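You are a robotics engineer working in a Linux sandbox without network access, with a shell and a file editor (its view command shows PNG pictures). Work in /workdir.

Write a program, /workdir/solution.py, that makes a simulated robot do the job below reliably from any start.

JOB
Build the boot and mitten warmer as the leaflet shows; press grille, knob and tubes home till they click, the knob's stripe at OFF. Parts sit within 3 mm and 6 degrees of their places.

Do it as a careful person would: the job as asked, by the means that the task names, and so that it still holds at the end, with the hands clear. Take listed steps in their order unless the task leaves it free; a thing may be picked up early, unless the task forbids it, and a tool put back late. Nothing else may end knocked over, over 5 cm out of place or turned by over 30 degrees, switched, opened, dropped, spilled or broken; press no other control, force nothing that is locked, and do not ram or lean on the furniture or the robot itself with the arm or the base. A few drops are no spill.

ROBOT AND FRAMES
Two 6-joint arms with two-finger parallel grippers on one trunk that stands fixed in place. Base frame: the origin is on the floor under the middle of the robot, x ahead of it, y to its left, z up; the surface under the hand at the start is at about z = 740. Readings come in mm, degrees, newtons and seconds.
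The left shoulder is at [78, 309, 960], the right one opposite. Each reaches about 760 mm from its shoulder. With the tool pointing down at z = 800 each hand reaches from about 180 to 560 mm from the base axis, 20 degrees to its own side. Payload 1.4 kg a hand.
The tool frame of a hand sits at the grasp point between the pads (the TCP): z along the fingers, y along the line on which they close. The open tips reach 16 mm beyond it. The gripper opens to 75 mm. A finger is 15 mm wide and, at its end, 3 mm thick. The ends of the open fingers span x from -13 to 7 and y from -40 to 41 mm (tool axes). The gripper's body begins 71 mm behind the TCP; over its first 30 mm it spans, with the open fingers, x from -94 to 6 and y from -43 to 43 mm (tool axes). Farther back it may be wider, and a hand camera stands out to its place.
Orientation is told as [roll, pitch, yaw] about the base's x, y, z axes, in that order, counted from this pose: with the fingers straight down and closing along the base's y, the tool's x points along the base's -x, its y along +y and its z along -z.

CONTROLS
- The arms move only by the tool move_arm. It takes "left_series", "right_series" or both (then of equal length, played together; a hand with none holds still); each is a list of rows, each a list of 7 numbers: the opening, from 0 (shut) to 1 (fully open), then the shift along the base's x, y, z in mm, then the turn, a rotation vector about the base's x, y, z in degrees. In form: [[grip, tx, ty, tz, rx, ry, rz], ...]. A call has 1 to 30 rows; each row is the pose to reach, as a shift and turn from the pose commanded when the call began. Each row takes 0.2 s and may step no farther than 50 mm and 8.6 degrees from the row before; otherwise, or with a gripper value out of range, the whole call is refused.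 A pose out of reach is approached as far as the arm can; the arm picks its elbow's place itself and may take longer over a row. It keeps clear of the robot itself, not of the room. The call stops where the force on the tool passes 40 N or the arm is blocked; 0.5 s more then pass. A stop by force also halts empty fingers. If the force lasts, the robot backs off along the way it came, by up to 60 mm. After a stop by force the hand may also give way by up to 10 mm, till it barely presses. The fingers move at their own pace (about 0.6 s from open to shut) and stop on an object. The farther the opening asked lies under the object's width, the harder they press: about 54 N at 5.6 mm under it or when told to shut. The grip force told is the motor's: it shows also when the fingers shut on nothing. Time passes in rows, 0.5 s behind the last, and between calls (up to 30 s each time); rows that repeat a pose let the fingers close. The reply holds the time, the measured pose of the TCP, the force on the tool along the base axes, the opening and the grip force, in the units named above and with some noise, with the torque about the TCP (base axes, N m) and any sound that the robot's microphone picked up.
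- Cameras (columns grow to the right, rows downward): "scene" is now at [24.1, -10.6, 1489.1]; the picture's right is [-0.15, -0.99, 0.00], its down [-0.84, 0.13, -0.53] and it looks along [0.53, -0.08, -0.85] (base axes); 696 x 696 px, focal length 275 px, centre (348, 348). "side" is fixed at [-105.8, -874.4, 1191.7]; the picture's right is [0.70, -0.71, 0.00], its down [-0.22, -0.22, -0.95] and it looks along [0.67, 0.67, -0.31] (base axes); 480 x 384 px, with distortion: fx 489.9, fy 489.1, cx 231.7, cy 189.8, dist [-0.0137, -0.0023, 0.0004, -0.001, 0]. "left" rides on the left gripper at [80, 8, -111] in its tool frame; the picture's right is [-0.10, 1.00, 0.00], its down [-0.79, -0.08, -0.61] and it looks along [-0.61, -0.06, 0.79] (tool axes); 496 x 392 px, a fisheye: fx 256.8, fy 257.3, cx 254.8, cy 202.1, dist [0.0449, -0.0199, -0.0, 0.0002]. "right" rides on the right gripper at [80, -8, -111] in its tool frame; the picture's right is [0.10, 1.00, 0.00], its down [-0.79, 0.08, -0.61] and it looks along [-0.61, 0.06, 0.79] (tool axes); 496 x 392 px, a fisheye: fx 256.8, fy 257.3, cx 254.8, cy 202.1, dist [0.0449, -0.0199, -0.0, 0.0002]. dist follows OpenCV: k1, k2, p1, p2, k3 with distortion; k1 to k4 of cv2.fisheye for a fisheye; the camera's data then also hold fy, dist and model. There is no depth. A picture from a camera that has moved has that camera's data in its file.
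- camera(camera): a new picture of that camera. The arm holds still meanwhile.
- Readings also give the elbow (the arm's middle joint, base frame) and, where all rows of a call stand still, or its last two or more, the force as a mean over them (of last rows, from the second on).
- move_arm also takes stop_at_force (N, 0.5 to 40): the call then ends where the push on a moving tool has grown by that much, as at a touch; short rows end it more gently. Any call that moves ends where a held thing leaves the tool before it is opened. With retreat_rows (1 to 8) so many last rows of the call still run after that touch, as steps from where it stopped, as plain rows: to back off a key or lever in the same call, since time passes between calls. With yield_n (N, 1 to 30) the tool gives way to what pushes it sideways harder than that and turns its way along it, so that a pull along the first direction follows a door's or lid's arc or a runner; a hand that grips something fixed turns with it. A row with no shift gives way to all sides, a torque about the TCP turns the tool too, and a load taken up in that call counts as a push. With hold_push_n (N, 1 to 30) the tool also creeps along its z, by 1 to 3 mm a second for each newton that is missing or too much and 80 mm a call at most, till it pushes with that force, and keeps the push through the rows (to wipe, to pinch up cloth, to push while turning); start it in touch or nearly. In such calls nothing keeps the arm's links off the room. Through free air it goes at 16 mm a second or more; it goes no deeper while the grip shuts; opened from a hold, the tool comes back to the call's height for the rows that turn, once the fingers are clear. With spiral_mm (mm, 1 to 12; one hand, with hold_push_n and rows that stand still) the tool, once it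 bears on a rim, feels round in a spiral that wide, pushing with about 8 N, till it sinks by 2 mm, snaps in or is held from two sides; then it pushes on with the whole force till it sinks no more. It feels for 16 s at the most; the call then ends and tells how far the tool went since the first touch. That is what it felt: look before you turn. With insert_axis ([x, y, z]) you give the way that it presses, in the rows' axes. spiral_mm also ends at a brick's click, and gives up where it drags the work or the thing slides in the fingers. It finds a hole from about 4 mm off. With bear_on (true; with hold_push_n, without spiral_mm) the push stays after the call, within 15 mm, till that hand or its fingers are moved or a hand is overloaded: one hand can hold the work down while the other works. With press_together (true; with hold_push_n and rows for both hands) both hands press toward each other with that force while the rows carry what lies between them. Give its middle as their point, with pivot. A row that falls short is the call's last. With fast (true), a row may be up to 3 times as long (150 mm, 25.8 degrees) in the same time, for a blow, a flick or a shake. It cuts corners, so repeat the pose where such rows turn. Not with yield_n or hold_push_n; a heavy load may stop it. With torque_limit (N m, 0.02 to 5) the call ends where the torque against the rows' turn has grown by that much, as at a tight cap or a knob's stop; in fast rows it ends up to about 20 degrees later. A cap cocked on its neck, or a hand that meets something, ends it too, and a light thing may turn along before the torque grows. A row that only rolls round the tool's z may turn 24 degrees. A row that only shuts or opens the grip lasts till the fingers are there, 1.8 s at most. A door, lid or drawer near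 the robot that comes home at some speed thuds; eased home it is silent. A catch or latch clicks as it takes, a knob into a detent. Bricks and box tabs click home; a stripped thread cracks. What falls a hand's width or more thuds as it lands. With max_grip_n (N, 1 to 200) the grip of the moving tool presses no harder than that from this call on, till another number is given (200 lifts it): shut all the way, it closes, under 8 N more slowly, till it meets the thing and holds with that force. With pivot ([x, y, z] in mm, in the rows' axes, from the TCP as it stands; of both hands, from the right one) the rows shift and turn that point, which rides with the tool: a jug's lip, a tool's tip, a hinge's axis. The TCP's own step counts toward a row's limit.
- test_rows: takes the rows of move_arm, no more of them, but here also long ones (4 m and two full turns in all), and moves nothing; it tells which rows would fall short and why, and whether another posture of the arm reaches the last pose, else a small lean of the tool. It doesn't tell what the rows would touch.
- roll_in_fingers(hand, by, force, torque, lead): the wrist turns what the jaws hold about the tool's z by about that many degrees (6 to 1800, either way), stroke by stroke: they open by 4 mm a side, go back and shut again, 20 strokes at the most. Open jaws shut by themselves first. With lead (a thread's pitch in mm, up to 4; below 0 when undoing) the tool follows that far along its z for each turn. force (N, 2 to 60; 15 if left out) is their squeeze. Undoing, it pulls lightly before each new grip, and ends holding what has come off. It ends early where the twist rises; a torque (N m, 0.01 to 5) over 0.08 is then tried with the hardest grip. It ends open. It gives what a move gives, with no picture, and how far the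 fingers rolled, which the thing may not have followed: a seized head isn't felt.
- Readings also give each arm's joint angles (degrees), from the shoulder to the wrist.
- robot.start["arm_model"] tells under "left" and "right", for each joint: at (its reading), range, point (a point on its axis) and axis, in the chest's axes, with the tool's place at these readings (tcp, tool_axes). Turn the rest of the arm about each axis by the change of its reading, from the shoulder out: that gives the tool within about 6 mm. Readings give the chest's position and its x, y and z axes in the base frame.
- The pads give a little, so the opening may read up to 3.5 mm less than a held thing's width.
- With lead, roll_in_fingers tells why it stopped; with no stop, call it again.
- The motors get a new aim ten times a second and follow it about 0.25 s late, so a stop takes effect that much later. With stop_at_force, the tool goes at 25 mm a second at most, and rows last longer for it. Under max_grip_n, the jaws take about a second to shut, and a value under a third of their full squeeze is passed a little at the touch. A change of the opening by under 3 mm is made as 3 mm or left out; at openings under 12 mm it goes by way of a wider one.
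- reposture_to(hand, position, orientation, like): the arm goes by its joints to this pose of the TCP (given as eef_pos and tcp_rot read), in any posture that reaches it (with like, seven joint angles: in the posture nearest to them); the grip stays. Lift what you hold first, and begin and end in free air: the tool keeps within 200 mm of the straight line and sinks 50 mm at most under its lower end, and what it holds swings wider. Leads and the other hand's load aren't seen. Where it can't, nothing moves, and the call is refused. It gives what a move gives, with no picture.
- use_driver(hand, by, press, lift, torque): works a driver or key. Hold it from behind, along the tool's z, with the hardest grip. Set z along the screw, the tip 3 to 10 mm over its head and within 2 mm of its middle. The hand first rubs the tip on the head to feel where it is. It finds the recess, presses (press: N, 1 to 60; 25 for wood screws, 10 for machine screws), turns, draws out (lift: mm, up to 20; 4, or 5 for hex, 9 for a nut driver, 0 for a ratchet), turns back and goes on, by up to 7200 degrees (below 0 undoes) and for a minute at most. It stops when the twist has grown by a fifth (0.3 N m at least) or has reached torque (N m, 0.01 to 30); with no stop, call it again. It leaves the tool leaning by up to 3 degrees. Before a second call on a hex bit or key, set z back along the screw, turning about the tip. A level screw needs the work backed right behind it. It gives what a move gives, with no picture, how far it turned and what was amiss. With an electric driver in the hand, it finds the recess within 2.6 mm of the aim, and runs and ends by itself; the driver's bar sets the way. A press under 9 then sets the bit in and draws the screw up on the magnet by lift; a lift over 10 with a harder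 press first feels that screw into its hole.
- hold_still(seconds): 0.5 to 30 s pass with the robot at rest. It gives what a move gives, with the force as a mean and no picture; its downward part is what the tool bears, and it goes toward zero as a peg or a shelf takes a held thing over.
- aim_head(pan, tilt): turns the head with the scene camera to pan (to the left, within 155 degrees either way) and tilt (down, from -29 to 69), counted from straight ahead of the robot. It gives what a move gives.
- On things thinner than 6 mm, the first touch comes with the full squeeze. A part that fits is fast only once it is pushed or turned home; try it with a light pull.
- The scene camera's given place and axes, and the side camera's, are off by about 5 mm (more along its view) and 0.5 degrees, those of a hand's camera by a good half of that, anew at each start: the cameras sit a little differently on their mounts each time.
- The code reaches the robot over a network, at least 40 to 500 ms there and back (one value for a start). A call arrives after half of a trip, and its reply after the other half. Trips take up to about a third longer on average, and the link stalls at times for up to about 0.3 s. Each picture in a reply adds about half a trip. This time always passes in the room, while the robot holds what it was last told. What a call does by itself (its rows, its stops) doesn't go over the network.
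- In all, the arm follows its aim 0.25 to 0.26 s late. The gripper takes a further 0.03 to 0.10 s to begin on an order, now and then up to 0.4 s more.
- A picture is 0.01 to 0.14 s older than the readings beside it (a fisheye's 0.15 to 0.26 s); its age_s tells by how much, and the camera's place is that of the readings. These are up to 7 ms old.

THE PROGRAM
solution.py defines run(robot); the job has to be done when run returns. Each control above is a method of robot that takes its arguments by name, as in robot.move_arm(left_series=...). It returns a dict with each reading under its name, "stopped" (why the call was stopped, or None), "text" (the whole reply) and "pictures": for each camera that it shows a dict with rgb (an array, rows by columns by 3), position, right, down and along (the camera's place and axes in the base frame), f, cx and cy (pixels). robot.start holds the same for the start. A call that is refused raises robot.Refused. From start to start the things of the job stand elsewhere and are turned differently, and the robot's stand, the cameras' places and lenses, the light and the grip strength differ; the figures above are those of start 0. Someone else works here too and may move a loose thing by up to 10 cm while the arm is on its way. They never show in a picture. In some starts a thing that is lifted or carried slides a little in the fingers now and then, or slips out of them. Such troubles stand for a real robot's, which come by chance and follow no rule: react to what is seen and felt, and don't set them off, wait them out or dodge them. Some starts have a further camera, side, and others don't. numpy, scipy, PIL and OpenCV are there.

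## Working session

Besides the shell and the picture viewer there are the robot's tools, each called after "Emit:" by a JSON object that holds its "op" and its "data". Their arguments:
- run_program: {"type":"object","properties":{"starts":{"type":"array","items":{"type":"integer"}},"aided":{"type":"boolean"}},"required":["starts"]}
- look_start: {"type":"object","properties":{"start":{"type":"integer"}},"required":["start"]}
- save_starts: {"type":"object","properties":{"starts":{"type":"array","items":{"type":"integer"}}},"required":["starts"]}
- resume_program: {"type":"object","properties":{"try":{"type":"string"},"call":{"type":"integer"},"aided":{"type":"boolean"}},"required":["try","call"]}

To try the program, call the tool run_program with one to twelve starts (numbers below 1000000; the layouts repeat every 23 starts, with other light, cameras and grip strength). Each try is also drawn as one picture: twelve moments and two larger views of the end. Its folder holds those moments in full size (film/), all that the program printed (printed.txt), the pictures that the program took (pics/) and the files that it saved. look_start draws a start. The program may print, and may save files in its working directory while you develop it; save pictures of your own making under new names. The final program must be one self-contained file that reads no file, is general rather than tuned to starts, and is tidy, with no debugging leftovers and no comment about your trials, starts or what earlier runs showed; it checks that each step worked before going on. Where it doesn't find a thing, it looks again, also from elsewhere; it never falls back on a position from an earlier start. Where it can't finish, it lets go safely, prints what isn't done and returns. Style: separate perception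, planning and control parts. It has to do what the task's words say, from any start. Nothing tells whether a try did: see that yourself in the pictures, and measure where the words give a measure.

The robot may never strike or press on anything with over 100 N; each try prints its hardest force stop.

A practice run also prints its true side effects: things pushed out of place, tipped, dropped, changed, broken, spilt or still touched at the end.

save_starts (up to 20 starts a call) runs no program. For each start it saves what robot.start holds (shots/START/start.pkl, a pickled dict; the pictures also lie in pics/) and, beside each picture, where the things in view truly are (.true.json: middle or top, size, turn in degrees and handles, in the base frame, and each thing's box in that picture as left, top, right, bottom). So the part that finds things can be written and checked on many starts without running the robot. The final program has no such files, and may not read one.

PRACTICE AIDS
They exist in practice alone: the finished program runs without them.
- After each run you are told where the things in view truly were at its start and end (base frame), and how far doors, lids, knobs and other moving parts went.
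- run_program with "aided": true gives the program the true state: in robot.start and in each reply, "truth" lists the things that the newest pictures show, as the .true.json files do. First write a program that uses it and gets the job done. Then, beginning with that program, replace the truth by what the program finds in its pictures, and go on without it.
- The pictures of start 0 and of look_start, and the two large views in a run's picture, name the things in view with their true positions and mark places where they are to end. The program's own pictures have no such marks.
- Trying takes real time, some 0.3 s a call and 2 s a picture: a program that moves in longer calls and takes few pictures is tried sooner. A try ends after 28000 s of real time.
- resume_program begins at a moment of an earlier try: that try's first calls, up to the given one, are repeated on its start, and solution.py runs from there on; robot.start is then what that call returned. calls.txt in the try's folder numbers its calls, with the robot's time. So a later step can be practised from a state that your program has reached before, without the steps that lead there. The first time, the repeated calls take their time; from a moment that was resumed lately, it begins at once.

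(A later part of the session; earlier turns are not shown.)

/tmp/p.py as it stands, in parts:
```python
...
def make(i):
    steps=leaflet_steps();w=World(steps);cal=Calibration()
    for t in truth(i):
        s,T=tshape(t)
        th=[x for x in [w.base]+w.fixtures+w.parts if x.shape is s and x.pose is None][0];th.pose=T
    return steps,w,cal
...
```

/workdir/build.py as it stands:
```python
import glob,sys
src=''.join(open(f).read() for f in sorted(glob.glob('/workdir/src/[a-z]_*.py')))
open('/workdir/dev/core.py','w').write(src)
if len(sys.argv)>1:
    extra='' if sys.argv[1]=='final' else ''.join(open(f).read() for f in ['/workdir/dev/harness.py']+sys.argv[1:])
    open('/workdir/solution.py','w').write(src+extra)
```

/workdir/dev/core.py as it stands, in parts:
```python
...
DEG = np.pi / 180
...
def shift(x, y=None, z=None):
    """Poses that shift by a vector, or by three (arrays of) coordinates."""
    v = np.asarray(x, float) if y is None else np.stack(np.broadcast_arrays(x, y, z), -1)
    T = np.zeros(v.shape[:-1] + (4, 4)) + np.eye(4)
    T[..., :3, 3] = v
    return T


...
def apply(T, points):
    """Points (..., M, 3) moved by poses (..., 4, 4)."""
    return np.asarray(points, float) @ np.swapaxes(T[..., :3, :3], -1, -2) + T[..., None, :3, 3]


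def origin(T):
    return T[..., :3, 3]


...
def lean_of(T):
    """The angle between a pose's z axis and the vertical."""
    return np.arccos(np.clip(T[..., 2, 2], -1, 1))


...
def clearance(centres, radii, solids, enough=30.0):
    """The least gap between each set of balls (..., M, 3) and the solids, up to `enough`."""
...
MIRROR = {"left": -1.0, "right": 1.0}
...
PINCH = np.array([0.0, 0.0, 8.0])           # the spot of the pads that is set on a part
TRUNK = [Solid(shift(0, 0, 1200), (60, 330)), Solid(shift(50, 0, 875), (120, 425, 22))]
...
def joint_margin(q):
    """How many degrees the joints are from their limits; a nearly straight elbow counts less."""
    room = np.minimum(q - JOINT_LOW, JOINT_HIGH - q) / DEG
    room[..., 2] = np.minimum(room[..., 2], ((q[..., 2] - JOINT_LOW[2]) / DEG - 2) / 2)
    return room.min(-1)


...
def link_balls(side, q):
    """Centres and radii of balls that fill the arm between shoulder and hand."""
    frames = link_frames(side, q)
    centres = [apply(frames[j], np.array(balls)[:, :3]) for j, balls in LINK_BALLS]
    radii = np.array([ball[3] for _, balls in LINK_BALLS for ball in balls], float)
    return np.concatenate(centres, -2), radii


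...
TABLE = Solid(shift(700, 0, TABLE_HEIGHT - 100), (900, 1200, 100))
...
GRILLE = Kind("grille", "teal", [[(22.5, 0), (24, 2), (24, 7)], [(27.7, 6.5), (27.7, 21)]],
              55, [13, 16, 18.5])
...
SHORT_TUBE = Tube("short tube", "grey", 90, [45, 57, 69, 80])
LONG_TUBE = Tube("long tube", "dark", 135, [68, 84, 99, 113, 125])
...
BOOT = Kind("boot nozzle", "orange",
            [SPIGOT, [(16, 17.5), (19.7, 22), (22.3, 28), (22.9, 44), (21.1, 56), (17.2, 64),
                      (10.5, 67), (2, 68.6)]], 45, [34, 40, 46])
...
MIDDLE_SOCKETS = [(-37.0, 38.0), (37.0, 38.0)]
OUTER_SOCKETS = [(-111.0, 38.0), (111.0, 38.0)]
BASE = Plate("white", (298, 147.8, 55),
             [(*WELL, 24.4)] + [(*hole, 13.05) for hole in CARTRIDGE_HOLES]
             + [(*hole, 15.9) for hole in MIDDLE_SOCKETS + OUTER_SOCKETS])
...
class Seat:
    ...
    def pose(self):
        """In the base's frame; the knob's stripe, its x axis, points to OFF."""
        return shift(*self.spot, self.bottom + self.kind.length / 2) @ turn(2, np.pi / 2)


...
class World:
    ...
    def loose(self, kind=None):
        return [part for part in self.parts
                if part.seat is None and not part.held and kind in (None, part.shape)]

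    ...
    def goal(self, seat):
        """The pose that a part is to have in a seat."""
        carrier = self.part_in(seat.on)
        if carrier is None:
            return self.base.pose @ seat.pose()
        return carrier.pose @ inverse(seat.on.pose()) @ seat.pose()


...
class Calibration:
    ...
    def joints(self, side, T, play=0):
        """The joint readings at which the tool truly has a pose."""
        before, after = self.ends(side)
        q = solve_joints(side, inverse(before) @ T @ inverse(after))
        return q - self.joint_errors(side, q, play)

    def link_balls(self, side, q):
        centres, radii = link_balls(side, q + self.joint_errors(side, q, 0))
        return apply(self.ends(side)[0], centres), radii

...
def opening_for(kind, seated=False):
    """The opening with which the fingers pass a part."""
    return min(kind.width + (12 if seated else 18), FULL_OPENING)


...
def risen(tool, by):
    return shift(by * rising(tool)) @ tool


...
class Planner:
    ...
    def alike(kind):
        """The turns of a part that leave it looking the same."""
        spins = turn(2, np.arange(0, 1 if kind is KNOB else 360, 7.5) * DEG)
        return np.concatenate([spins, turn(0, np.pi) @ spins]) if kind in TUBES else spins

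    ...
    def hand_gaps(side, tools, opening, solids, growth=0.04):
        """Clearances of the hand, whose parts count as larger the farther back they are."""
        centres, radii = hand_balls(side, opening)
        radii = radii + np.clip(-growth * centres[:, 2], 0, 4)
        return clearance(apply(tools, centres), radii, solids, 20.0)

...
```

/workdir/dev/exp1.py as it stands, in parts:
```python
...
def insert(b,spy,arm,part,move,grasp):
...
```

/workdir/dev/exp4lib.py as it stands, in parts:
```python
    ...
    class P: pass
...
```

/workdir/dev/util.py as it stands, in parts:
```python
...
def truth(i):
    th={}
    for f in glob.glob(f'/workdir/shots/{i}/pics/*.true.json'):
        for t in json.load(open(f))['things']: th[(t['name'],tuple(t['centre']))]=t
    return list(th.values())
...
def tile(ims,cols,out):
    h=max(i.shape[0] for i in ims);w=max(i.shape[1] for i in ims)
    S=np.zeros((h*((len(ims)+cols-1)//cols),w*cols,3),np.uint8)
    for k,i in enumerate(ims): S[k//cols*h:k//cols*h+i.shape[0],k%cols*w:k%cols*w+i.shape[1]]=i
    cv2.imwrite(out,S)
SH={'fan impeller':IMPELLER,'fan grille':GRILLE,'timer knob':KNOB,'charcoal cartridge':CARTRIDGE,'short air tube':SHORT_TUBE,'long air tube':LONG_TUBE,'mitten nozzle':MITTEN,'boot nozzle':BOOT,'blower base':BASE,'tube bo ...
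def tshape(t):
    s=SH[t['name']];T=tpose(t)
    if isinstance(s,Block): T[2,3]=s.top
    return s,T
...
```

```bash
cd /workdir; grep -v "long air\|tube board" runs/016_start21/printed.txt | head -130
```

```text
   TRUTH short air tube [498.0, 268.0, 762.0] tilt 82 yaw 48.0
   TRUTH short air tube [505.0, 65.0, 821.0] tilt 0 yaw 8.0
  regrasp margin (np.float64(10.225952975091085), 15) [27.2 55.4 50.  61.5 89.  -0.9]
   fit Plate sup 0.98 vis 0.78 moved [ 0.2  0.4 -0.1 -0.1  0.  -0. ]
  at tube n5 t689 uwz -0.5 0.7 -21.1 rot [0.1 0.1 0.1] F [-11.3   6.   -1.8] []
  shut n6 t690 uwz -0.9 0.4 -20.4 rot [-0.1  0.1  0.1] F [-0.2  0.7  0.1] []
  width 31.0
   TRUTH short air tube [498.0, 268.0, 762.0] tilt 82 yaw 48.0
   TRUTH short air tube [505.0, 65.0, 821.0] tilt 1 yaw 8.0
  press 6 n8 t692 uwz -0.7 -0.7 -20.4 rot [ 0.1 -0.2  0. ] F [-1.2  0.8  5.6] []
  press 9 n9 t694 uwz -1.2 -1.5 -20.0 rot [ 0.3 -0.2 -0.1] F [-3.3  0.6  8.1] []
  press 12 n10 t696 uwz -1.3 -1.7 -19.7 rot [ 0.4 -0.5 -0.1] F [-2.5  0.8 10.7] []
  press 15 n11 t698 uwz -1.6 -1.8 -19.3 rot [ 0.5 -0.4 -0.1] F [-3.6  2.8 13. ] []
   TEXT 12 None ["left joints allow a turn about the tool's z of: [120.0, -120.0]", 'heard: snap']
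  press 18 n12 t700 uwz -1.8 -1.4 -19.9 rot [ 0.3 -0.6 -0.1] F [ 5.2 -2.2 18.2] ['snap']
   TRUTH short air tube [498.0, 268.0, 762.0] tilt 82 yaw 48.0
   TRUTH short air tube [505.0, 65.0, 820.0] tilt 0 yaw 7.0
  eased n14 t702 uwz -1.0 -0.3 -21.8 rot [ 0.2 -0.2  0. ] F [ 0.7 -0.2  0.5] ['snap']
   TRUTH short air tube [498.0, 268.0, 762.0] tilt 82 yaw 48.0
   TRUTH short air tube [505.0, 65.0, 820.0] tilt 0 yaw 7.0
  pull 2 n16 t704 uwz -0.9 -0.3 -22.5 rot [ 0.2 -0.  -0. ] F [-5.2  2.8 -2.1] []
  pull 4 n17 t705 uwz -0.6 -0.0 -22.9 rot [ 0.3  0.1 -0. ] F [-12.    6.   -6.6] []
  pull 6 n18 t706 uwz -0.6 0.1 -22.7 rot [ 0.2  0.2 -0.1] F [-3.   1.8 -5.9] []
  pull 8 n19 t708 uwz -0.4 -0.0 -23.1 rot [0.2 0.2 0. ] F [-3.   1.1 -9.3] []
  pull 10 n20 t709 uwz 0.1 0.3 -23.1 rot [ 0.2  0.3 -0. ] F [ 5.6 -3.7 -7.9] []
  pull 13 n21 t710 uwz -0.7 0.4 -22.2 rot [ 0.1  0.3 -0.2] F [ 15.1  -8.5 -11.6] []
  pull 16 n22 t712 uwz -0.8 -0.7 -21.2 rot [ 0.4  0.  -0.2] F [-13.3   7.  -16. ] []
  pull 20 n23 t713 uwz -4.8 -10.8 -8.8 rot [ 1.8 -2.3  0. ] F [ 17.7  -8.7 -15.6] []
   TRUTH short air tube [498.0, 268.0, 762.0] tilt 82 yaw 48.0
   TRUTH short air tube [514.0, 71.0, 835.0] tilt 4 yaw 7.0
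  side 1 n25 t715 uwz 3.0 -10.0 -17.4 rot [ 1.  -0.5  0.9] F [10.5 -2.1  0. ] []
  side 2 n26 t716 uwz 1.2 -10.9 -19.8 rot [ 0.5 -0.1  0.7] F [ 8.8 -2.2  0.5] []
  side 3 n27 t718 uwz 2.5 -11.2 -20.4 rot [0.7 0.  0.7] F [ 2.1  1.9 -0.7] []
  side 4 n28 t719 uwz 2.3 -11.4 -20.4 rot [0.7 0.1 0.7] F [10.4 -1.8 -0.9] []
  side 5 n29 t720 uwz 1.8 -11.6 -20.3 rot [0.6 0.1 0.8] F [12.5 -5.3  0.5] []
  side 6 n30 t722 uwz 4.8 -11.7 -20.8 rot [0.8 0.6 1.3] F [ 9.4 -1.2 -1.2] []
   TRUTH short air tube [498.0, 268.0, 762.0] tilt 82 yaw 48.0
   TRUTH short air tube [509.0, 79.0, 820.0] tilt 0 yaw 9.0
  side 1 n33 t725 uwz 3.5 -10.7 -21.1 rot [0.4 0.4 1.3] F [14.6 -2.3  1.2] []
  side 2 n34 t726 uwz 3.4 -10.7 -21.0 rot [0.4 0.4 1.2] F [13.5 -0.9  0.4] []
  side 3 n35 t728 uwz 3.7 -10.7 -21.2 rot [0.5 0.5 1.3] F [5. 4. 0.] []
  side 4 n36 t729 uwz 4.1 -10.9 -21.5 rot [0.5 0.5 1.3] F [7.8 4.1 0.9] []
  side 5 n37 t730 uwz 3.9 -10.7 -22.0 rot [0.5 0.5 1.2] F [-6.5 11.9 -1.6] []
  side 6 n38 t732 uwz 3.5 -10.9 -20.8 rot [0.5 0.5 1.3] F [12.9  3.1  0. ] []
   TRUTH short air tube [498.0, 268.0, 762.0] tilt 82 yaw 48.0
   TRUTH short air tube [509.0, 79.0, 820.0] tilt 0 yaw 9.0
== n42 t737 short tube left cost 6.5 lean 9.72195060328508 72.0 pinch [0. 0. 0.] (37.0, 38.0)
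   fit Plate sup 0.96 vis 0.51 moved [ 5.1 13.3 -0.8  0.3  0.   2.6]
   fit short tube sup 0.82 vis 1.00 moved [-1.  -6.5  1.8  0.7  0.4 -1.4]
  width 30.8
   fit short tube sup 0.69 vis 0.51 moved [-3.3 -0.4  4.1 -0.7 13.6 -0. ]
  in hand change [-2.8 -0.4 -4.4  0.  13.6 -0.6]
   TRUTH short air tube [512.0, -3.0, 851.0] tilt 14 yaw 96.0
   TRUTH short air tube [509.0, 79.0, 820.0] tilt 0 yaw 9.0
  TRIAL 0 0 touch n60 t768 uwz -0.6 1.3 -0.3 rot [0.3 0.  0.1] F [-0.2 -0.1  3.1] []
      circle 1 n61 t771 uwz -0.5 1.0 -0.5 rot [ 0.1 -0.3  0. ] F [-0.5  0.7  3.5] []
      circle 1.4 n62 t775 uwz 0.2 0.2 0.2 rot [ 0.2 -0.2  0.1] F [ 1.6 -1.5  1.3] []
      circle 1.8 n63 t778 uwz 1.6 -4.0 -4.6 rot [1.3 0.5 0.9] F [-0.6  0.9  3.3] []
  down n64 t782 uwz -1.3 -2.3 -4.6 rot [-0.7 -1.8  1. ] F [-0.2 -0.6  8.3] []
  eased n65 t784 uwz -2.7 -3.8 -4.4 rot [-0.3 -1.   0.9] F [ 0.5  0.  -1.5] []
  opened n66 t785 uwz -2.6 -3.7 -4.6 rot [-0.2 -0.9  0.9] F [-0.2  0.6 -1.2] []
   fit short tube sup 0.00 vis 0.00 moved [0. 0. 0. 0. 0. 0.]
   heard []
  regrasp margin (np.float64(13.672110840192762), 25) [33.4 53.3 55.7 47.5 88.3 -1.3]
   fit Plate sup 0.70 vis 0.41 moved [3.1 8.1 1.  0.2 0.2 2. ]
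  at tube n72 t798 uwz -0.7 1.6 -18.8 rot [-0.1  0.2 -0.2] F [-1.7  0.8  0.4] []
  shut n73 t799 uwz -0.7 1.1 -19.9 rot [-0.1  0.  -0.1] F [ 2.7 -1.1 -0.1] []
  width 0.0
   TRUTH short air tube [485.0, 17.0, 811.0] tilt 90 yaw 91.0
   TRUTH short air tube [509.0, 79.0, 820.0] tilt 0 yaw 9.0
  press 6 n75 t801 uwz 13.5 -0.3 -34.7 rot [ 1.9  2.3 -0.1] F [0.9 0.1 3.6] []
  press 9 n76 t803 uwz 13.0 -0.6 -34.0 rot [ 1.8  2.  -0.2] F [ 3.1 -2.9  5.1] []
  press 12 n77 t805 uwz 12.4 -1.6 -33.8 rot [ 1.9  1.8 -0.2] F [ 4.5 -2.9  8.9] []
  press 15 n78 t807 uwz 11.1 -1.6 -34.1 rot [ 2.1  2.  -0.1] F [ 1.2 -2.3 12.2] []
  press 18 n79 t809 uwz 32.3 2.7 -65.0 rot [ 4.1  5.6 -0.4] F [-0.6  0.3 10.3] []
  press 21 n80 t811 uwz 32.1 2.7 -64.4 rot [ 4.2  5.6 -0.4] F [-0.7 -0.9 10.6] []
  press 24 n81 t813 uwz 31.9 2.5 -64.1 rot [ 4.4  5.5 -0.3] F [ 0.3 -2.3 14.6] []
  press 27 n82 t815 uwz 31.5 2.4 -63.9 rot [ 4.4  5.4 -0.2] F [-3.9  1.2 15.2] []
  press 30 n83 t816 uwz 31.3 2.0 -63.6 rot [ 4.8  5.1 -0.2] F [-2.3  0.1 18.9] []
  press 33 n84 t818 uwz 33.1 4.2 -64.2 rot [ 4.6  5.4 -0.6] F [-0.2 -0.5 22.3] []
  press 36 n85 t820 uwz 33.3 3.3 -64.4 rot [ 4.8  5.4 -0.5] F [-1.6 -0.9 25.8] []
   TRUTH short air tube [489.0, 43.0, 811.0] tilt 90 yaw 58.0
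   TRUTH short air tube [509.0, 79.0, 820.0] tilt 0 yaw 9.0
  eased n87 t822 uwz 0.9 5.3 -24.3 rot [ 0.5  0.5 -0.5] F [12.1 -8.5  0.1] []
   TRUTH short air tube [489.0, 43.0, 811.0] tilt 90 yaw 58.0
   TRUTH short air tube [509.0, 79.0, 820.0] tilt 0 yaw 9.0
```

```bash
cd /workdir
cp /tmp/p.py /tmp/s.py /tmp/hf.py /tmp/sh.py dev/ 2>/dev/null; cat /tmp/p.py; cat /tmp/s.py; cat /tmp/hf.py; cat dev/redo.py
```

```text
import sys; sys.path.insert(0,'/workdir/dev')
from util import *
def make(i):
    steps=leaflet_steps();w=World(steps);cal=Calibration()
    for t in truth(i):
        s,T=tshape(t)
        th=[x for x in [w.base]+w.fixtures+w.parts if x.shape is s and x.pose is None][0];th.pose=T
    return steps,w,cal
def desc(T): return f"{180-lean_of(T)/DEG:.0f}"
if __name__=='__main__':
  print(forward('left',PARKED)[:3],forward('right',PARKED)[:3,3])
  for i in map(int,sys.argv[1:]):
    steps,w,cal=make(i);P=Planner(w,cal);t0=time.time();line=[]
    for step in steps:
        seats=list(step)
        while seats:
            parts=w.loose(seats[0].kind)
            if not parts or parts[0].pose is None: line.append('MISSING');break
            (c,m),p=min(((P.next_move(p,seats),p) for p in parts if p.pose is not None),key=lambda x:x[0][0])
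            s=p.shape.name[:3]+':';n=0
            while m is not None and n<4:
                s+=f"{m.side[0].upper()}{desc(m.start@m.grasp)}>{desc(m.goal@m.grasp)} ";p.pose=m.goal;n+=1
                if m.seat: break
                c2,m=P.next_move(p,seats)
            if m is None or not m.seat: s+='FAIL';st=seats[0];p.pose=w.goal(st)
            else: st=m.seat
            p.seat=st;seats.remove(st);line.append(s+f"({c:.0f})")
    print(i,f'{time.time()-t0:.0f}s',' '.join(line),flush=True)
import sys; sys.path.insert(0,'/workdir/dev')
from util import *
class Rob:
    def __init__(s,st): s.start=st
    def camera(s,camera): return {'pictures':s.start['pictures']}
ims=[]
for i in map(int,sys.argv[1:]):
    r=Rob(start(i));cal=Calibration();w=World(leaflet_steps());arms={s:Arm(r,s,cal) for s in MIRROR};pe=Perception(r,arms,w,cal)
    t=time.time();v=pe.look('scene');pe.take_stock(v);t=time.time()-t
    th=[tshape(x) for x in truth(i)];off=origin(w.base.pose)-[origin(T) for s,T in th if s is BASE][0];line=[]
    for x in w.parts+w.fixtures[1:]:
        nm=getattr(x.shape,'name','block')[:4]
        c=[T for s,T in th if s is x.shape or (isinstance(s,Block) and isinstance(x.shape,Block))]
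        if x.pose is None: line.append(nm+':-');continue
        if not c: line.append(nm+':?');continue
        T=min(c,key=lambda T:np.linalg.norm(origin(T)-origin(x.pose)));d=origin(x.pose)-off-origin(T);e=np.linalg.norm(d[:2])
        ex=''
        if x.shape is KNOB: ex=f'/{wrap(heading_of(x.pose)-heading_of(T))/DEG:.0f}'
        if x.shape in TUBES: ex=f'/{np.degrees(np.arccos(min(1,abs(T[:3,2]@x.pose[:3,2])))):.0f}'
        line.append(f"{nm}:{e:.0f}{ex}"+('!!!' if e>12 else ''))
    print(i,f'{t:.0f}s',w.fixtures[0].pose is not None,' '.join(line),flush=True)
    im=canvas(v,2)
    for x in w.known(): dots(im,v,x.shape.outline(x.pose,v.eye)[0],(0,255,0) if x.shape is not NOZZLE_RACK else (255,0,255))
    im[cv2.Canny(cv2.resize((v.hidden*255).astype(np.uint8),None,fx=2,fy=2),50,100)>0]=(0,0,255)
    u=(v.pixels(np.array([560,0,740.]))*2).astype(int);cv2.imwrite(f'view/s{i}.png',im[max(u[1]-300,0):u[1]+240,max(u[0]-500,0):u[0]+500])
import sys;sys.path.insert(0,'/workdir/dev')
from util import *
np.set_printoptions(precision=1)
K={k.name:k for k in (IMPELLER,GRILLE,SHORT_TUBE,LONG_TUBE,KNOB,CARTRIDGE,MITTEN,BOOT)}
def mkview(d):
    v=View.__new__(View);v.__dict__.update(d);v.rgb=np.float32(v.rgb);v.hidden=np.float32(v.hidden);v.rims=np.float32(v.rims);v.balance(v.tc);return v
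def cases(kind,names):
    for f in sorted(glob.glob('/workdir/cases/*.pkl')):
        for c in pickle.load(open(f,'rb')):
            if c[0]==kind and any(n in c[2] for n in names): yield (os.path.basename(f)[:-4],)+c[1:]
def pic(v,k,poses,half=62,S=2):
    im=canvas(v,S)
    for T,col in zip(poses,((0,0,255),(0,255,0))): dots(im,v,k.contours(T,v.eye)[0],col,S)
    P=k.outline(poses[-1],v.eye)[0];u=v.pixels(P);c=((u.min(0)+u.max(0))/2).astype(int).clip(0,[495,391])
    return cv2.copyMakeBorder(im,half*S,half*S,half*S,half*S,0)[c[1]*S:(c[1]+2*half)*S,c[0]*S:(c[0]+2*half)*S][::-1,::-1].copy()
if __name__=='__main__':
    ims=[];t=time.time()
    for run,n,name,d,pose,tool in cases('held',sys.argv[1:]):
        v=mkview(d);k=K[name]
        prior=carried_over(variances((6,.6,6),(.7,5,.7)),tool@shift(PINCH),origin(pose))
        f=fit_widely([v],k,pose,prior);g=inverse(tool)@f.pose
        print(len(ims),run,n,name,'sup %.2f'%f.support,'in tool',origin(g),'axis %.1f %.1f'%(np.degrees(np.arctan2(g[0,2],-g[2,2])),np.degrees(g[1,2])),'sd',np.sqrt(np.diag(f.covariance))*[1,1,1,57,57,57])
        im=pic(v,k,[pose,f.pose]);cv2.putText(im,str(len(ims)),(3,14),0,.5,(0,255,255));ims.append(im)
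    print(time.time()-t);tile(ims,6,'/workdir/view/a.png')
import sys,os,pickle,io,contextlib
import numpy as np
run=sys.argv[1];src=open(f'/workdir/runs/{run}/solution.py').read()
f=open(f'/workdir/runs/{run}/calls.pkl','rb');C=[]
while True:
    try: C.append(pickle.load(f))
    except EOFError: break
class Done(BaseException): pass
class R:
    start=C[0][2];Refused=ValueError;n=0
    def __getattr__(s,name):
        def call(**kw):
            R.n+=1
            if R.n>=len(C) or C[R.n][0]!=name: raise Done
            return C[R.n][2]
        return call
import types
m=types.ModuleType('sol');sys.modules['sol']=m;os.chdir('/tmp/redo');exec(compile(src,'sol','exec'),m.__dict__)
m.flush=lambda *a:m.FITS.clear();out=[]
def vd(v):
    d=dict(v.__dict__);d['likenesses']={};d['rgb']=d['rgb'].astype(np.float16);d['tones']=None;d['hidden']=d['hidden'].astype(np.uint8);d['rims']=d['rims'].astype(np.uint8) if 'rims' in d else 0*d['hidden'];return d
_b=m.View.balance
def bal(s,c): s.tc=c;_b(s,c)
m.View.balance=bal
def sol(p,part): return [(s.pose,tuple(s.half)) for s in p.world.solids([part])]
P=m.Perception;h,me,se=P.measure_held,P.measure,P.measure_seated
def held(s,v,part,tool,grasp): out.append(('held',R.n,part.shape.name,vd(v),tool@m.inverse(grasp),tool));return h(s,v,part,tool,grasp)
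def meas(s,v,part): out.append(('loose',R.n,part.shape.name,vd(v[-1]),part.pose.copy(),sol(s,part)));return me(s,v,part)
def seat(s,v,part): out.append(('seated',R.n,part.shape.name,vd(v),part.pose.copy(),sol(s,part)));return se(s,v,part)
P.measure_held,P.measure,P.measure_seated=held,meas,seat
try:
    with contextlib.redirect_stdout(io.StringIO()): m.run(R())
except Done: pass
pickle.dump(out,open(f'/workdir/cases/{run}.pkl','wb'));print(run,R.n,len(C),len(out))
```

```bash
cd /workdir; python dev/sheet.py view/a.png 3 1 shots/1/pics/*scene.png 2>/dev/null; cat dev/sheet.py; cat > dev/top.py <<'E'
import sys; sys.path.insert(0,'/workdir/dev')
from util import *
# top view of the true layouts
ims=[];S=0.55
for i in map(int,sys.argv[1:]):
    im=np.full((int(700*S),int(1300*S),3),235,np.uint8)
    px=lambda P:np.int32(np.c_[(650-P[:,1])*S,(900-P[:,0])*S])
    th=sorted(truth(i),key=lambda t:0 if 'board' in t['name'] or 'rack' in t['name'] or 'base' in t['name'] else 1)
    for t in th:
        if t['name'] not in SH: continue
        s,T=tshape(t);col=dict(white=(255,255,255),pine=(120,180,220),yellow=(0,220,220),teal=(120,120,0),red=(0,0,220),dark=(40,40,40),grey=(140,140,140),blue=(220,80,0),orange=(0,120,255))[s.colour]
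        for h in s.hulls: cv2.fillConvexPoly(im,cv2.convexHull(px(apply(T,h))),col)
        if s is BASE:
            for x,y in MIDDLE_SOCKETS+OUTER_SOCKETS: cv2.circle(im,tuple(px(apply(T,[(x,y,0)]))[0].tolist()),8,(0,0,0),1)
    cv2.putText(im,str(i),(5,20),0,.7,(0,0,0),2);cv2.rectangle(im,(0,0),im.shape[1::-1],(0,0,0));ims.append(im)
tile(ims,2,'/workdir/view/a.png')
E
python dev/top.py 0 1 12 16 11 9
```

```text
import sys,cv2,numpy as np
# usage: sheet.py out cols scale files...
out,cols,sc=sys.argv[1],int(sys.argv[2]),float(sys.argv[3])
ims=[]
for f in sys.argv[4:]:
    im=cv2.imread(f)
    if im is None: continue
    if '_left' in f or '_right' in f: im=im[::-1,::-1]
    im=cv2.resize(im,None,fx=sc,fy=sc,interpolation=cv2.INTER_CUBIC if sc>1 else cv2.INTER_AREA)
    cv2.putText(im,f.split('/')[-1][:-4],(5,18),0,0.55,(0,255,255),1);ims.append(im)
h=max(i.shape[0] for i in ims);w=max(i.shape[1] for i in ims)
S=np.zeros((h*((len(ims)+cols-1)//cols),w*cols,3),np.uint8)
for k,i in enumerate(ims): S[k//cols*h:k//cols*h+i.shape[0],k%cols*w:k%cols*w+i.shape[1]]=i
cv2.imwrite(out,S)
```

View /workdir/view/a.png

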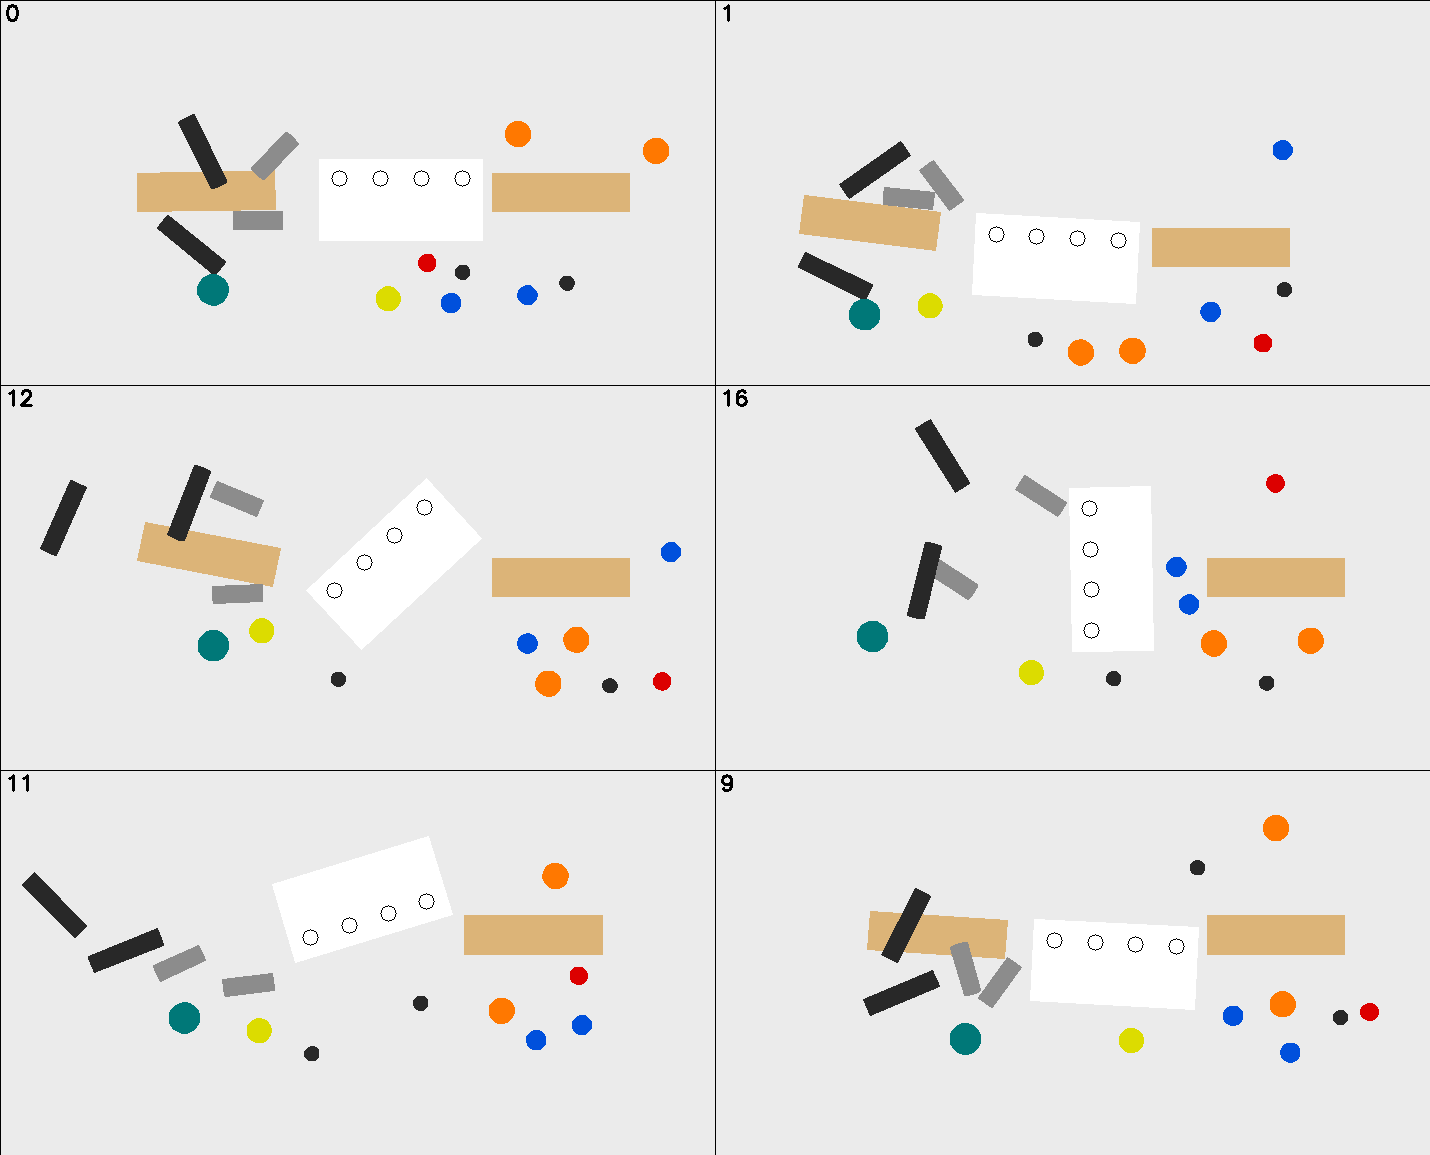

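```bash
cd /workdir; python build.py; export OMP_NUM_THREADS=1; (python dev/p.py 0 1 2 3 4 5 6 7 8 9 10 11 > /tmp/pa.txt &  python dev/p.py 12 13 14 15 16 17 18 19 20 21 22 > /tmp/pb.txt; wait); cat /tmp/pa.txt /tmp/pb.txt | grep -v "^ *\["
```

```text
0 2s imp:L5>5 (3) gri:L0>0 (5) kno:R0>0 (4) car:R0>0 (3) car:R15>15 (3) sho:L39>42 (6) sho:FAIL(inf) mit:R30>30 (3) mit:R35>35 (3) lon:L41>42 (3) lon:R48>42 (4) boo:R35>35 (2) boo:R45>45 (3)
1 3s imp:L0>0 (3) gri:L0>0 (4) kno:R0>0 (4) car:L0>0 (3) car:R0>0 (3) sho:L14>12 L48>42 (14) sho:FAIL(inf) mit:R15>15 (3) mit:R30>30 (3) lon:L48>42 (4) lon:L48>42 (4) boo:L15>15 (2) boo:R15>15 (2)
2 3s imp:L40>40 (4) gri:L35>35 (7) kno:R0>0 (4) car:L0>0 (3) car:L25>25 (3) sho:L48>42 (3) sho:L30>60 (4) mit:R15>15 (3) mit:R25>25 (3) lon:L46>36 (2) lon:L13>18 R42>48 (10) boo:R15>15 (2) boo:R40>40 (3)
3 2s imp:L0>0 (3) gri:L0>0 (5) kno:R0>0 (4) car:L0>0 (3) car:R25>25 (3) sho:L48>42 (4) sho:L48>42 (4) mit:R20>20 (3) mit:L25>25 (3) lon:L54>36 (4) lon:L48>42 (6) boo:R15>15 (2) boo:R55>55 (4)
4 2s imp:L25>25 (4) gri:L25>25 (6) kno:R0>0 (4) car:R0>0 (3) car:R25>25 (3) sho:L48>36 (3) sho:L48>42 (4) mit:R10>10 (2) mit:R20>20 (3) lon:L54>36 (3) lon:L48>42 (5) boo:R15>15 (2) boo:R40>40 (3)
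5 5s imp:L0>0 (3) gri:L0>0 (5) kno:R0>0 (4) car:R0>0 (3) car:R40>40 (4) sho:L48>42 (4) sho:L14>12 R48>42 (11) mit:R35>35 (3) mit:R40>40 (3) lon:L52>30 (3) lon:L6>6 R48>42 (10) boo:R30>30 (2) boo:R50>50 (4)
6 3s imp:R0>0 (3) gri:L0>0 (5) kno:R0>0 (3) car:R0>0 (3) car:R20>20 (3) sho:L36>54 (4) sho:L18>72 (6) mit:R10>10 (2) mit:R15>15 (3) lon:L48>48 (3) lon:L0>0 R48>42 (9) boo:R15>15 (2) boo:R30>30 (2)
7 2s imp:L25>25 (4) gri:L0>0 (4) kno:R0>0 (3) car:L25>25 (3) car:R40>40 (4) sho:L48>42 (4) sho:L24>66 (5) mit:L15>15 (3) mit:R20>20 (3) lon:L43>42 (3) lon:L48>42 (4) boo:R15>15 (2) boo:L40>40 (3)
8 2s imp:L25>25 (4) gri:L0>0 (4) kno:R20>20 (4) car:R0>0 (3) car:R25>25 (3) sho:L48>42 (4) sho:L30>60 (4) mit:L15>15 (3) mit:R40>40 (3) lon:L53>30 (3) lon:L55>36 (5) boo:L20>20 (2) boo:R25>25 (2)
9 4s imp:L20>20 (4) gri:L5>5 (5) kno:R5>5 (4) car:R0>0 (3) car:R45>45 (4) sho:R52>48 (6) sho:L6>6 R48>42 (10) mit:R30>30 (3) mit:R35>35 (3) lon:L43>48 (4) lon:L18>72 (5) boo:R30>30 (2) boo:FAIL(inf)
10 2s imp:L0>0 (3) gri:L0>0 (5) kno:R5>5 (4) car:R0>0 (3) car:R35>35 (4) sho:L48>42 (4) sho:R52>48 (4) mit:L25>25 (3) mit:R30>30 (3) lon:L49>48 (3) lon:L36>54 (4) boo:R25>25 (2) boo:R50>50 (3)
11 6s imp:R55>55 (9) gri:FAIL(inf) kno:R0>0 L40>40 (11) car:L50>50 (4) car:R55>55 (5) sho:L24>66 (5) sho:L36>54 (5) mit:R45>45 (3) mit:R45>45 (4) lon:L48>42 (4) lon:L0>0 R36>54 (11) boo:R45>45 (3) boo:R55>55 (5)
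12 2s imp:L5>5 (3) gri:L0>0 (5) kno:R30>30 (4) car:R20>20 (3) car:R25>25 (3) sho:L36>54 (4) sho:FAIL(inf) mit:R35>35 (3) mit:R40>40 (3) lon:L48>36 (3) lon:L48>48 R36>54 (11) boo:R40>40 (2) boo:R50>50 (3)
13 4s imp:L0>0 (3) gri:L0>0 (5) kno:R0>0 (3) car:R0>0 (3) car:R0>0 (3) sho:L48>42 (4) sho:L8>0 R48>42 (11) mit:R15>15 (3) mit:R15>15 (3) lon:L54>36 (3) lon:L30>60 (5) boo:R20>20 (2) boo:R35>35 (2)
14 2s imp:L0>0 (3) gri:L0>0 (5) kno:R40>40 (5) car:L20>20 (3) car:R30>30 (3) sho:L48>42 (8) sho:L36>54 (4) mit:R45>45 (3) mit:R55>55 (6) lon:L45>36 (3) lon:L30>60 (5) boo:R40>40 (3) boo:R35>35 L35>35 (7)
15 2s imp:L30>30 (4) gri:L25>25 (7) kno:R40>40 (6) car:R25>25 (3) car:R35>35 (4) sho:L24>66 (4) sho:L48>42 (7) mit:L10>10 (2) mit:R20>20 (3) lon:L48>42 (4) lon:L49>36 (4) boo:R15>15 (2) boo:R40>40 (3)
16 2s imp:R0>0 (3) gri:L25>25 (7) kno:R45>45 (7) car:R5>5 (3) car:R30>30 (3) sho:L39>42 (2) sho:FAIL(inf) mit:R30>30 (3) mit:R40>40 (3) lon:L48>48 (3) lon:L48>48 R18>72 (17) boo:R20>20 (2) boo:R55>55 (4)
17 2s imp:L0>0 (3) gri:L0>0 (5) kno:R20>20 (4) car:L0>0 (3) car:L5>5 (3) sho:L16>66 (4) sho:L48>42 (4) mit:L30>30 (3) mit:L35>35 (3) lon:L48>42 (4) lon:L48>42 (5) boo:R40>40 (3) boo:R30>30 L35>35 (7)
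18 2s imp:L25>25 (4) gri:L10>10 (6) kno:R20>20 (4) car:L25>25 (3) car:R40>40 (4) sho:FAIL(inf) sho:L48>42 (4) mit:R25>25 (3) mit:R35>35 (3) lon:L48>48 (3) lon:L48>42 (4) boo:R20>20 (2) boo:L40>40 (3)
19 2s imp:L0>0 (3) gri:L0>0 (5) kno:R0>0 (4) car:R5>5 (3) car:R0>0 (3) sho:L40>42 (3) sho:R48>42 (4) mit:R15>15 (3) mit:R25>25 (3) lon:L47>36 (2) lon:L31>60 (8) boo:R20>20 (2) boo:R35>35 (2)
20 3s imp:L30>30 (4) gri:L0>0 (5) kno:R15>15 (4) car:L0>0 (3) car:R45>45 (6) sho:L46>54 (4) sho:L31>30 L48>42 (13) mit:L25>25 (3) mit:R40>40 (3) lon:L48>48 (3) lon:L48>42 (4) boo:R40>40 (3) boo:R50>50 L25>25 (7)
21 2s imp:L0>0 (3) gri:L0>0 (4) kno:R5>5 (4) car:R0>0 (3) car:R5>5 (3) sho:L45>36 (2) sho:L10>72 (6) mit:R25>25 (3) mit:R35>35 (3) lon:L48>42 (4) lon:FAIL(inf) boo:R25>25 (2) boo:R45>45 (3)
22 2s imp:L5>5 (3) gri:L0>0 (4) kno:R25>25 (5) car:R0>0 (3) car:R5>5 (3) sho:L52>30 (3) sho:L48>42 (4) mit:R30>30 (3) mit:R35>35 (3) lon:L48>42 (4) lon:L42>42 (3) boo:L30>30 (2) boo:R45>45 (3)
```

```bash
cd /workdir; cat > /tmp/why.py <<'E'
import sys; sys.path.insert(0,'/workdir/dev')
from p import *
def why(P,part,pose,seat,side):
    grasps,own=P.grasps(part.shape);frames=pose@P.alike(part.shape);tools=(frames[:,None]@grasps).reshape(-1,4,4)
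    gi=np.tile(np.arange(len(grasps)),len(frames))
    lean,roll=np.pi-lean_of(tools),np.abs(tools[:,2,1])
    q=P.calibration.joints(side,tools);m=joint_margin(q);rise=seat.depth+7 if seat else 30
    m2=joint_margin(P.calibration.joints(side,risen(tools,rise)))
    k=np.flatnonzero((m>-3)&(lean<95*DEG));print(side,'reachable',len(k),'best margin',m.max().round(1))
    if not len(k): return
    solids=[TABLE]+P.world.solids([part]);op=opening_for(part.shape,True)
    g1=clearance(*P.calibration.link_balls(side,q[k]),solids+TRUNK);g2=P.hand_gaps(side,tools[k],op,solids);g3=P.hand_gaps(side,tools[k],op,solids,0)
    sc=np.minimum.reduce([m[k],m2[k],g1-10,g2,(0.52-roll[k])*30,(78-lean[k]/DEG)])
    for j in np.argsort(-sc)[:4]: print('   q',q[k[j]]/DEG,f'm {m[k[j]]:.1f} {m2[k[j]]:.1f} link {g1[j]:.1f} hand {g2[j]:.1f} {g3[j]:.1f} roll {roll[k[j]]:.2f} lean {lean[k[j]]/DEG:.0f} pinch',origin(grasps[gi[k[j]]]@shift(PINCH))[2])
for i,kind,near in ((9,BOOT,(794,-370)),(16,SHORT_TUBE,(698,57)),(21,LONG_TUBE,(709,363)),(18,SHORT_TUBE,None),(11,GRILLE,None)):
    steps,w,cal=make(i);P=Planner(w,cal);print('== layout',i)
    for p in w.loose(kind):
        if p.pose is None or (near and np.linalg.norm(origin(p.pose)[:2]-near)>30): continue
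        print(origin(p.pose),p.pose[:3,2])
        for side in MIRROR: why(P,p,p.pose,None,side)
    if kind is GRILLE:
        seat=steps[1][0];print(origin(w.goal(seat)))
        for side in MIRROR: why(P,p,w.goal(seat),seat,side)
E
python /tmp/why.py; python dev/top.py 18 21 14 2
```

```text
== layout 9
[ 794. -370.  774.] [0. 0. 1.]
left reachable 0 best margin -6.7
right reachable 119 best margin 15.2
   q [-4.04 86.2  26.4   1.1  96.76  3.17] m 2.2 3.0 link 26.0 hand -11.6 -7.6 roll 0.00 lean 65 pinch 11.700000000000003
   q [-7.52 87.46 23.75  2.71 80.02 -4.7 ] m 0.9 1.8 link 24.1 hand -12.2 -8.2 roll 0.00 lean 65 pinch 11.700000000000003
   q [-4.04 87.24 25.65  0.81 96.76  3.17] m 1.8 2.9 link 24.4 hand -12.4 -8.4 roll 0.00 lean 65 pinch 5.700000000000003
   q [-7.52 88.58 22.82  2.52 80.02 -4.7 ] m 0.4 1.8 link 22.3 hand -13.0 -9.0 roll 0.00 lean 65 pinch 5.700000000000003
== layout 16
[698.  57. 756.] [0.54 0.84 0.  ]
left reachable 899 best margin 28.5
   q [  19.51   83.9    25.95   32.07   81.84 -100.78] m 2.0 11.8 link 29.7 hand -5.2 -5.2 roll 0.61 lean 38 pinch 35.0
   q [ 20.57  81.76  30.36  29.68  82.48 -99.92] m 4.2 12.9 link 30.0 hand -5.2 -5.2 roll 0.61 lean 38 pinch 24.0
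   q [ 22.93  78.77  36.56  26.26  83.9  -98.02] m 7.3 14.7 link 30.0 hand -5.2 -5.2 roll 0.61 lean 38 pinch 0.0
   q [ 24.12  77.72  38.73  25.04  84.62 -97.06] m 8.4 15.4 link 30.0 hand -5.2 -5.2 roll 0.61 lean 38 pinch 12.0
right reachable 814 best margin 23.3
   q [ 34.78  86.33  29.02  10.19 107.93 -46.54] m 3.5 8.8 link 25.9 hand -20.7 -16.7 roll 0.71 lean 55 pinch 35.0
   q [ 38.6  101.87  17.23  -3.46 146.23 116.19] m -2.8 -0.6 link -5.3 hand -21.3 -18.1 roll 0.97 lean 75 pinch 12.0
   q [ 37.64  99.85  23.3  -12.15 139.87 112.25] m 0.6 4.0 link -13.3 hand -24.7 -20.7 roll 0.97 lean 76 pinch 0.0
   q [ 36.47  92.72  20.71   7.55 113.29 -51.65] m -0.6 7.2 link 15.8 hand -25.1 -21.1 roll 0.79 lean 60 pinch 24.0
== layout 21
[709. 363. 756.] [-0.29 -0.96  0.  ]
left reachable 1679 best margin 35.6
   q [   0.32   79.74   27.16   50.22   83.7  -105.48] m 2.6 8.3 link 30.0 hand -0.7 -0.7 roll 0.38 lean 23 pinch 45.5
   q [   1.5    77.13   32.49   47.39   84.14 -104.37] m 5.2 9.9 link 30.0 hand -0.7 -0.7 roll 0.38 lean 23 pinch 57.5
   q [   0.77   79.35   29.3    46.86   89.67 -104.97] m 3.7 9.1 link 30.0 hand -1.3 -1.3 roll 0.38 lean 23 pinch 31.500000000000004
   q [   3.35   75.21   37.73   42.59   90.7  -102.59] m 7.9 12.0 link 30.0 hand -1.3 -1.3 roll 0.38 lean 23 pinch 57.5
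right reachable 0 best margin -6.7
== layout 18
[496. 307. 756.] [0.09 1.   0.  ]
left reachable 2140 best margin 49.5
   q [ 10.    38.29 107.14  18.76  91.32 -85.17] m 32.8 32.9 link 30.0 hand 1.9 1.9 roll 0.26 lean 15 pinch 35.0
   q [  8.39  38.16 107.4   18.6   90.9  -86.72] m 31.3 31.3 link 30.0 hand 1.9 1.9 roll 0.26 lean 15 pinch 24.0
   q [  6.63  38.07 107.57  18.5   90.44 -88.43] m 29.6 29.6 link 30.0 hand 1.9 1.9 roll 0.26 lean 15 pinch 12.0
   q [  4.86  38.05 107.61  18.48  89.98 -90.14] m 27.9 27.9 link 30.0 hand 1.9 1.9 roll 0.26 lean 15 pinch 0.0
right reachable 546 best margin 19.1
   q [ 60.27  89.45  38.88 -10.43 132.01 117.88] m 0.1 -1.6 link -5.9 hand -16.1 -14.1 roll 0.92 lean 69 pinch 24.0
   q [ 57.46  92.05  31.88  -6.67 115.73 119.48] m -1.5 -2.7 link -7.7 hand -18.4 -16.5 roll 0.87 lean 64 pinch 0.0
   q [ 61.88  92.68  37.56 -17.39 141.97 112.71] m 5.3 3.4 link -6.8 hand -19.7 -17.8 roll 0.97 lean 75 pinch 35.0
   q [ 59.23  90.86  37.96 -14.77 125.7  115.1 ] m 2.9 1.5 link -11.5 hand -19.2 -17.3 roll 0.92 lean 70 pinch 12.0
[510. 224. 756.] [-0.81  0.59  0.  ]
left reachable 1144 best margin 51.0
   q [ 13.85  40.65 102.08  13.92  96.42 -25.81] m 40.0 39.8 link 30.0 hand 0.6 0.6 roll 0.26 lean 23 pinch 12.0
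   q [ 14.8   44.46  94.01  23.79  99.28 -24.16] m 36.0 35.7 link 30.0 hand 0.4 1.0 roll 0.26 lean 19 pinch 12.0
   q [ 12.76  37.63 109.42   4.13  93.27 -27.25] m 43.7 43.5 link 30.0 hand 0.4 0.4 roll 0.26 lean 28 pinch 12.0
   q [ 13.42  39.38 106.06   5.75  93.58 -26.67] m 42.0 41.9 link 30.0 hand 0.4 0.4 roll 0.26 lean 28 pinch 0.0
right reachable 783 best margin 25.9
   q [ 56.32  76.31  46.82  10.53  91.66 -88.36] m 12.4 19.4 link 30.0 hand -7.0 -7.0 roll 0.71 lean 45 pinch 35.0
   q [ 58.11  78.87  42.33  12.82  98.93 -87.06] m 10.2 17.9 link 30.0 hand -7.4 -7.4 roll 0.71 lean 45 pinch 35.0
   q [ 57.01  78.56  43.02  12.33  98.15 -87.85] m 10.5 18.2 link 30.0 hand -7.4 -7.4 roll 0.71 lean 45 pinch 24.0
   q [ 59.79  83.11  34.61  16.96 106.1  -85.74] m 6.3 15.6 link 30.0 hand -7.8 -7.8 roll 0.71 lean 46 pinch 35.0
== layout 11
[449. 315. 750.] [0. 0. 1.]
left reachable 2038 best margin 50.7
   q [-7.52 43.99 93.33 41.89 89.98 54.98] m 35.7 34.8 link 30.0 hand 9.8 9.8 roll 0.00 lean 0 pinch 8.0
   q [-7.94 43.1  95.   41.1  89.98 62.06] m 36.5 35.7 link 30.0 hand 9.8 9.8 roll 0.00 lean 0 pinch 8.0
   q [  3.49  43.17  94.87  41.16  90.02 -61.51] m 36.4 35.6 link 30.0 hand 9.8 9.8 roll 0.00 lean 0 pinch 8.0
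   q [-6.46 45.55 90.35 43.29 89.99 41.04] m 34.2 33.3 link 30.0 hand 9.8 9.8 roll 0.00 lean 0 pinch 8.0
right reachable 134 best margin 15.9
   q [54.81 86.23 32.66 -4.57 76.25 -6.55] m 5.3 6.8 link 26.0 hand -29.3 -25.3 roll 0.00 lean 65 pinch 8.0
   q [ 53.16  92.49  19.33   3.82  68.05 -10.82] m -1.3 1.8 link 13.0 hand -29.3 -25.3 roll 0.00 lean 65 pinch 8.0
   q [ 60.08  85.46  34.35  -5.74 101.39   5.39] m 6.2 7.6 link 27.2 hand -29.3 -25.3 roll 0.00 lean 65 pinch 8.0
   q [ 61.76  89.59  25.44   0.16 109.65   9.57] m 1.7 3.8 link 8.8 hand -29.3 -25.3 roll 0.00 lean 65 pinch 8.0
[724.29 -89.91 799.5 ]
left reachable 11 best margin 1.2
   q [ 28.98  95.26  21.04 -22.81  83.5   -0.57] m -0.5 2.0 link 11.8 hand -33.3 -29.3 roll 0.00 lean 85 pinch 7.999999999999999
   q [ 31.09  94.36  22.92 -23.81  93.08   0.27] m 0.5 2.6 link 13.2 hand -33.3 -29.3 roll 0.00 lean 85 pinch 7.999999999999999
   q [ 31.09  95.22  21.73 -23.48  93.08   0.27] m -0.1 2.3 link 11.9 hand -34.4 -30.4 roll 0.00 lean 85 pinch 5.5
   q [ 31.09  96.4   19.99 -22.92  93.08   0.27] m -1.0 1.8 link 10.1 hand -34.8 -30.8 roll 0.00 lean 85 pinch 2.5
right reachable 270 best margin 26.8
   q [ 23.49  69.77  59.23 -17.81 117.11  10.73] m 18.6 18.7 link 30.0 hand 3.6 3.6 roll 0.00 lean 70 pinch 8.0
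   q [ 17.7   66.21  67.58 -25.18  90.66   0.24] m 22.8 22.9 link 30.0 hand 3.6 3.6 roll 0.00 lean 70 pinch 8.0
   q [ 19.72  66.62  66.61 -24.33  99.61   3.53] m 22.3 22.4 link 30.0 hand 3.6 3.6 roll 0.00 lean 70 pinch 8.0
   q [ 21.67  67.77  63.91 -21.94 108.45   6.97] m 21.0 21.1 link 30.0 hand 3.6 3.6 roll 0.00 lean 70 pinch 8.0
```

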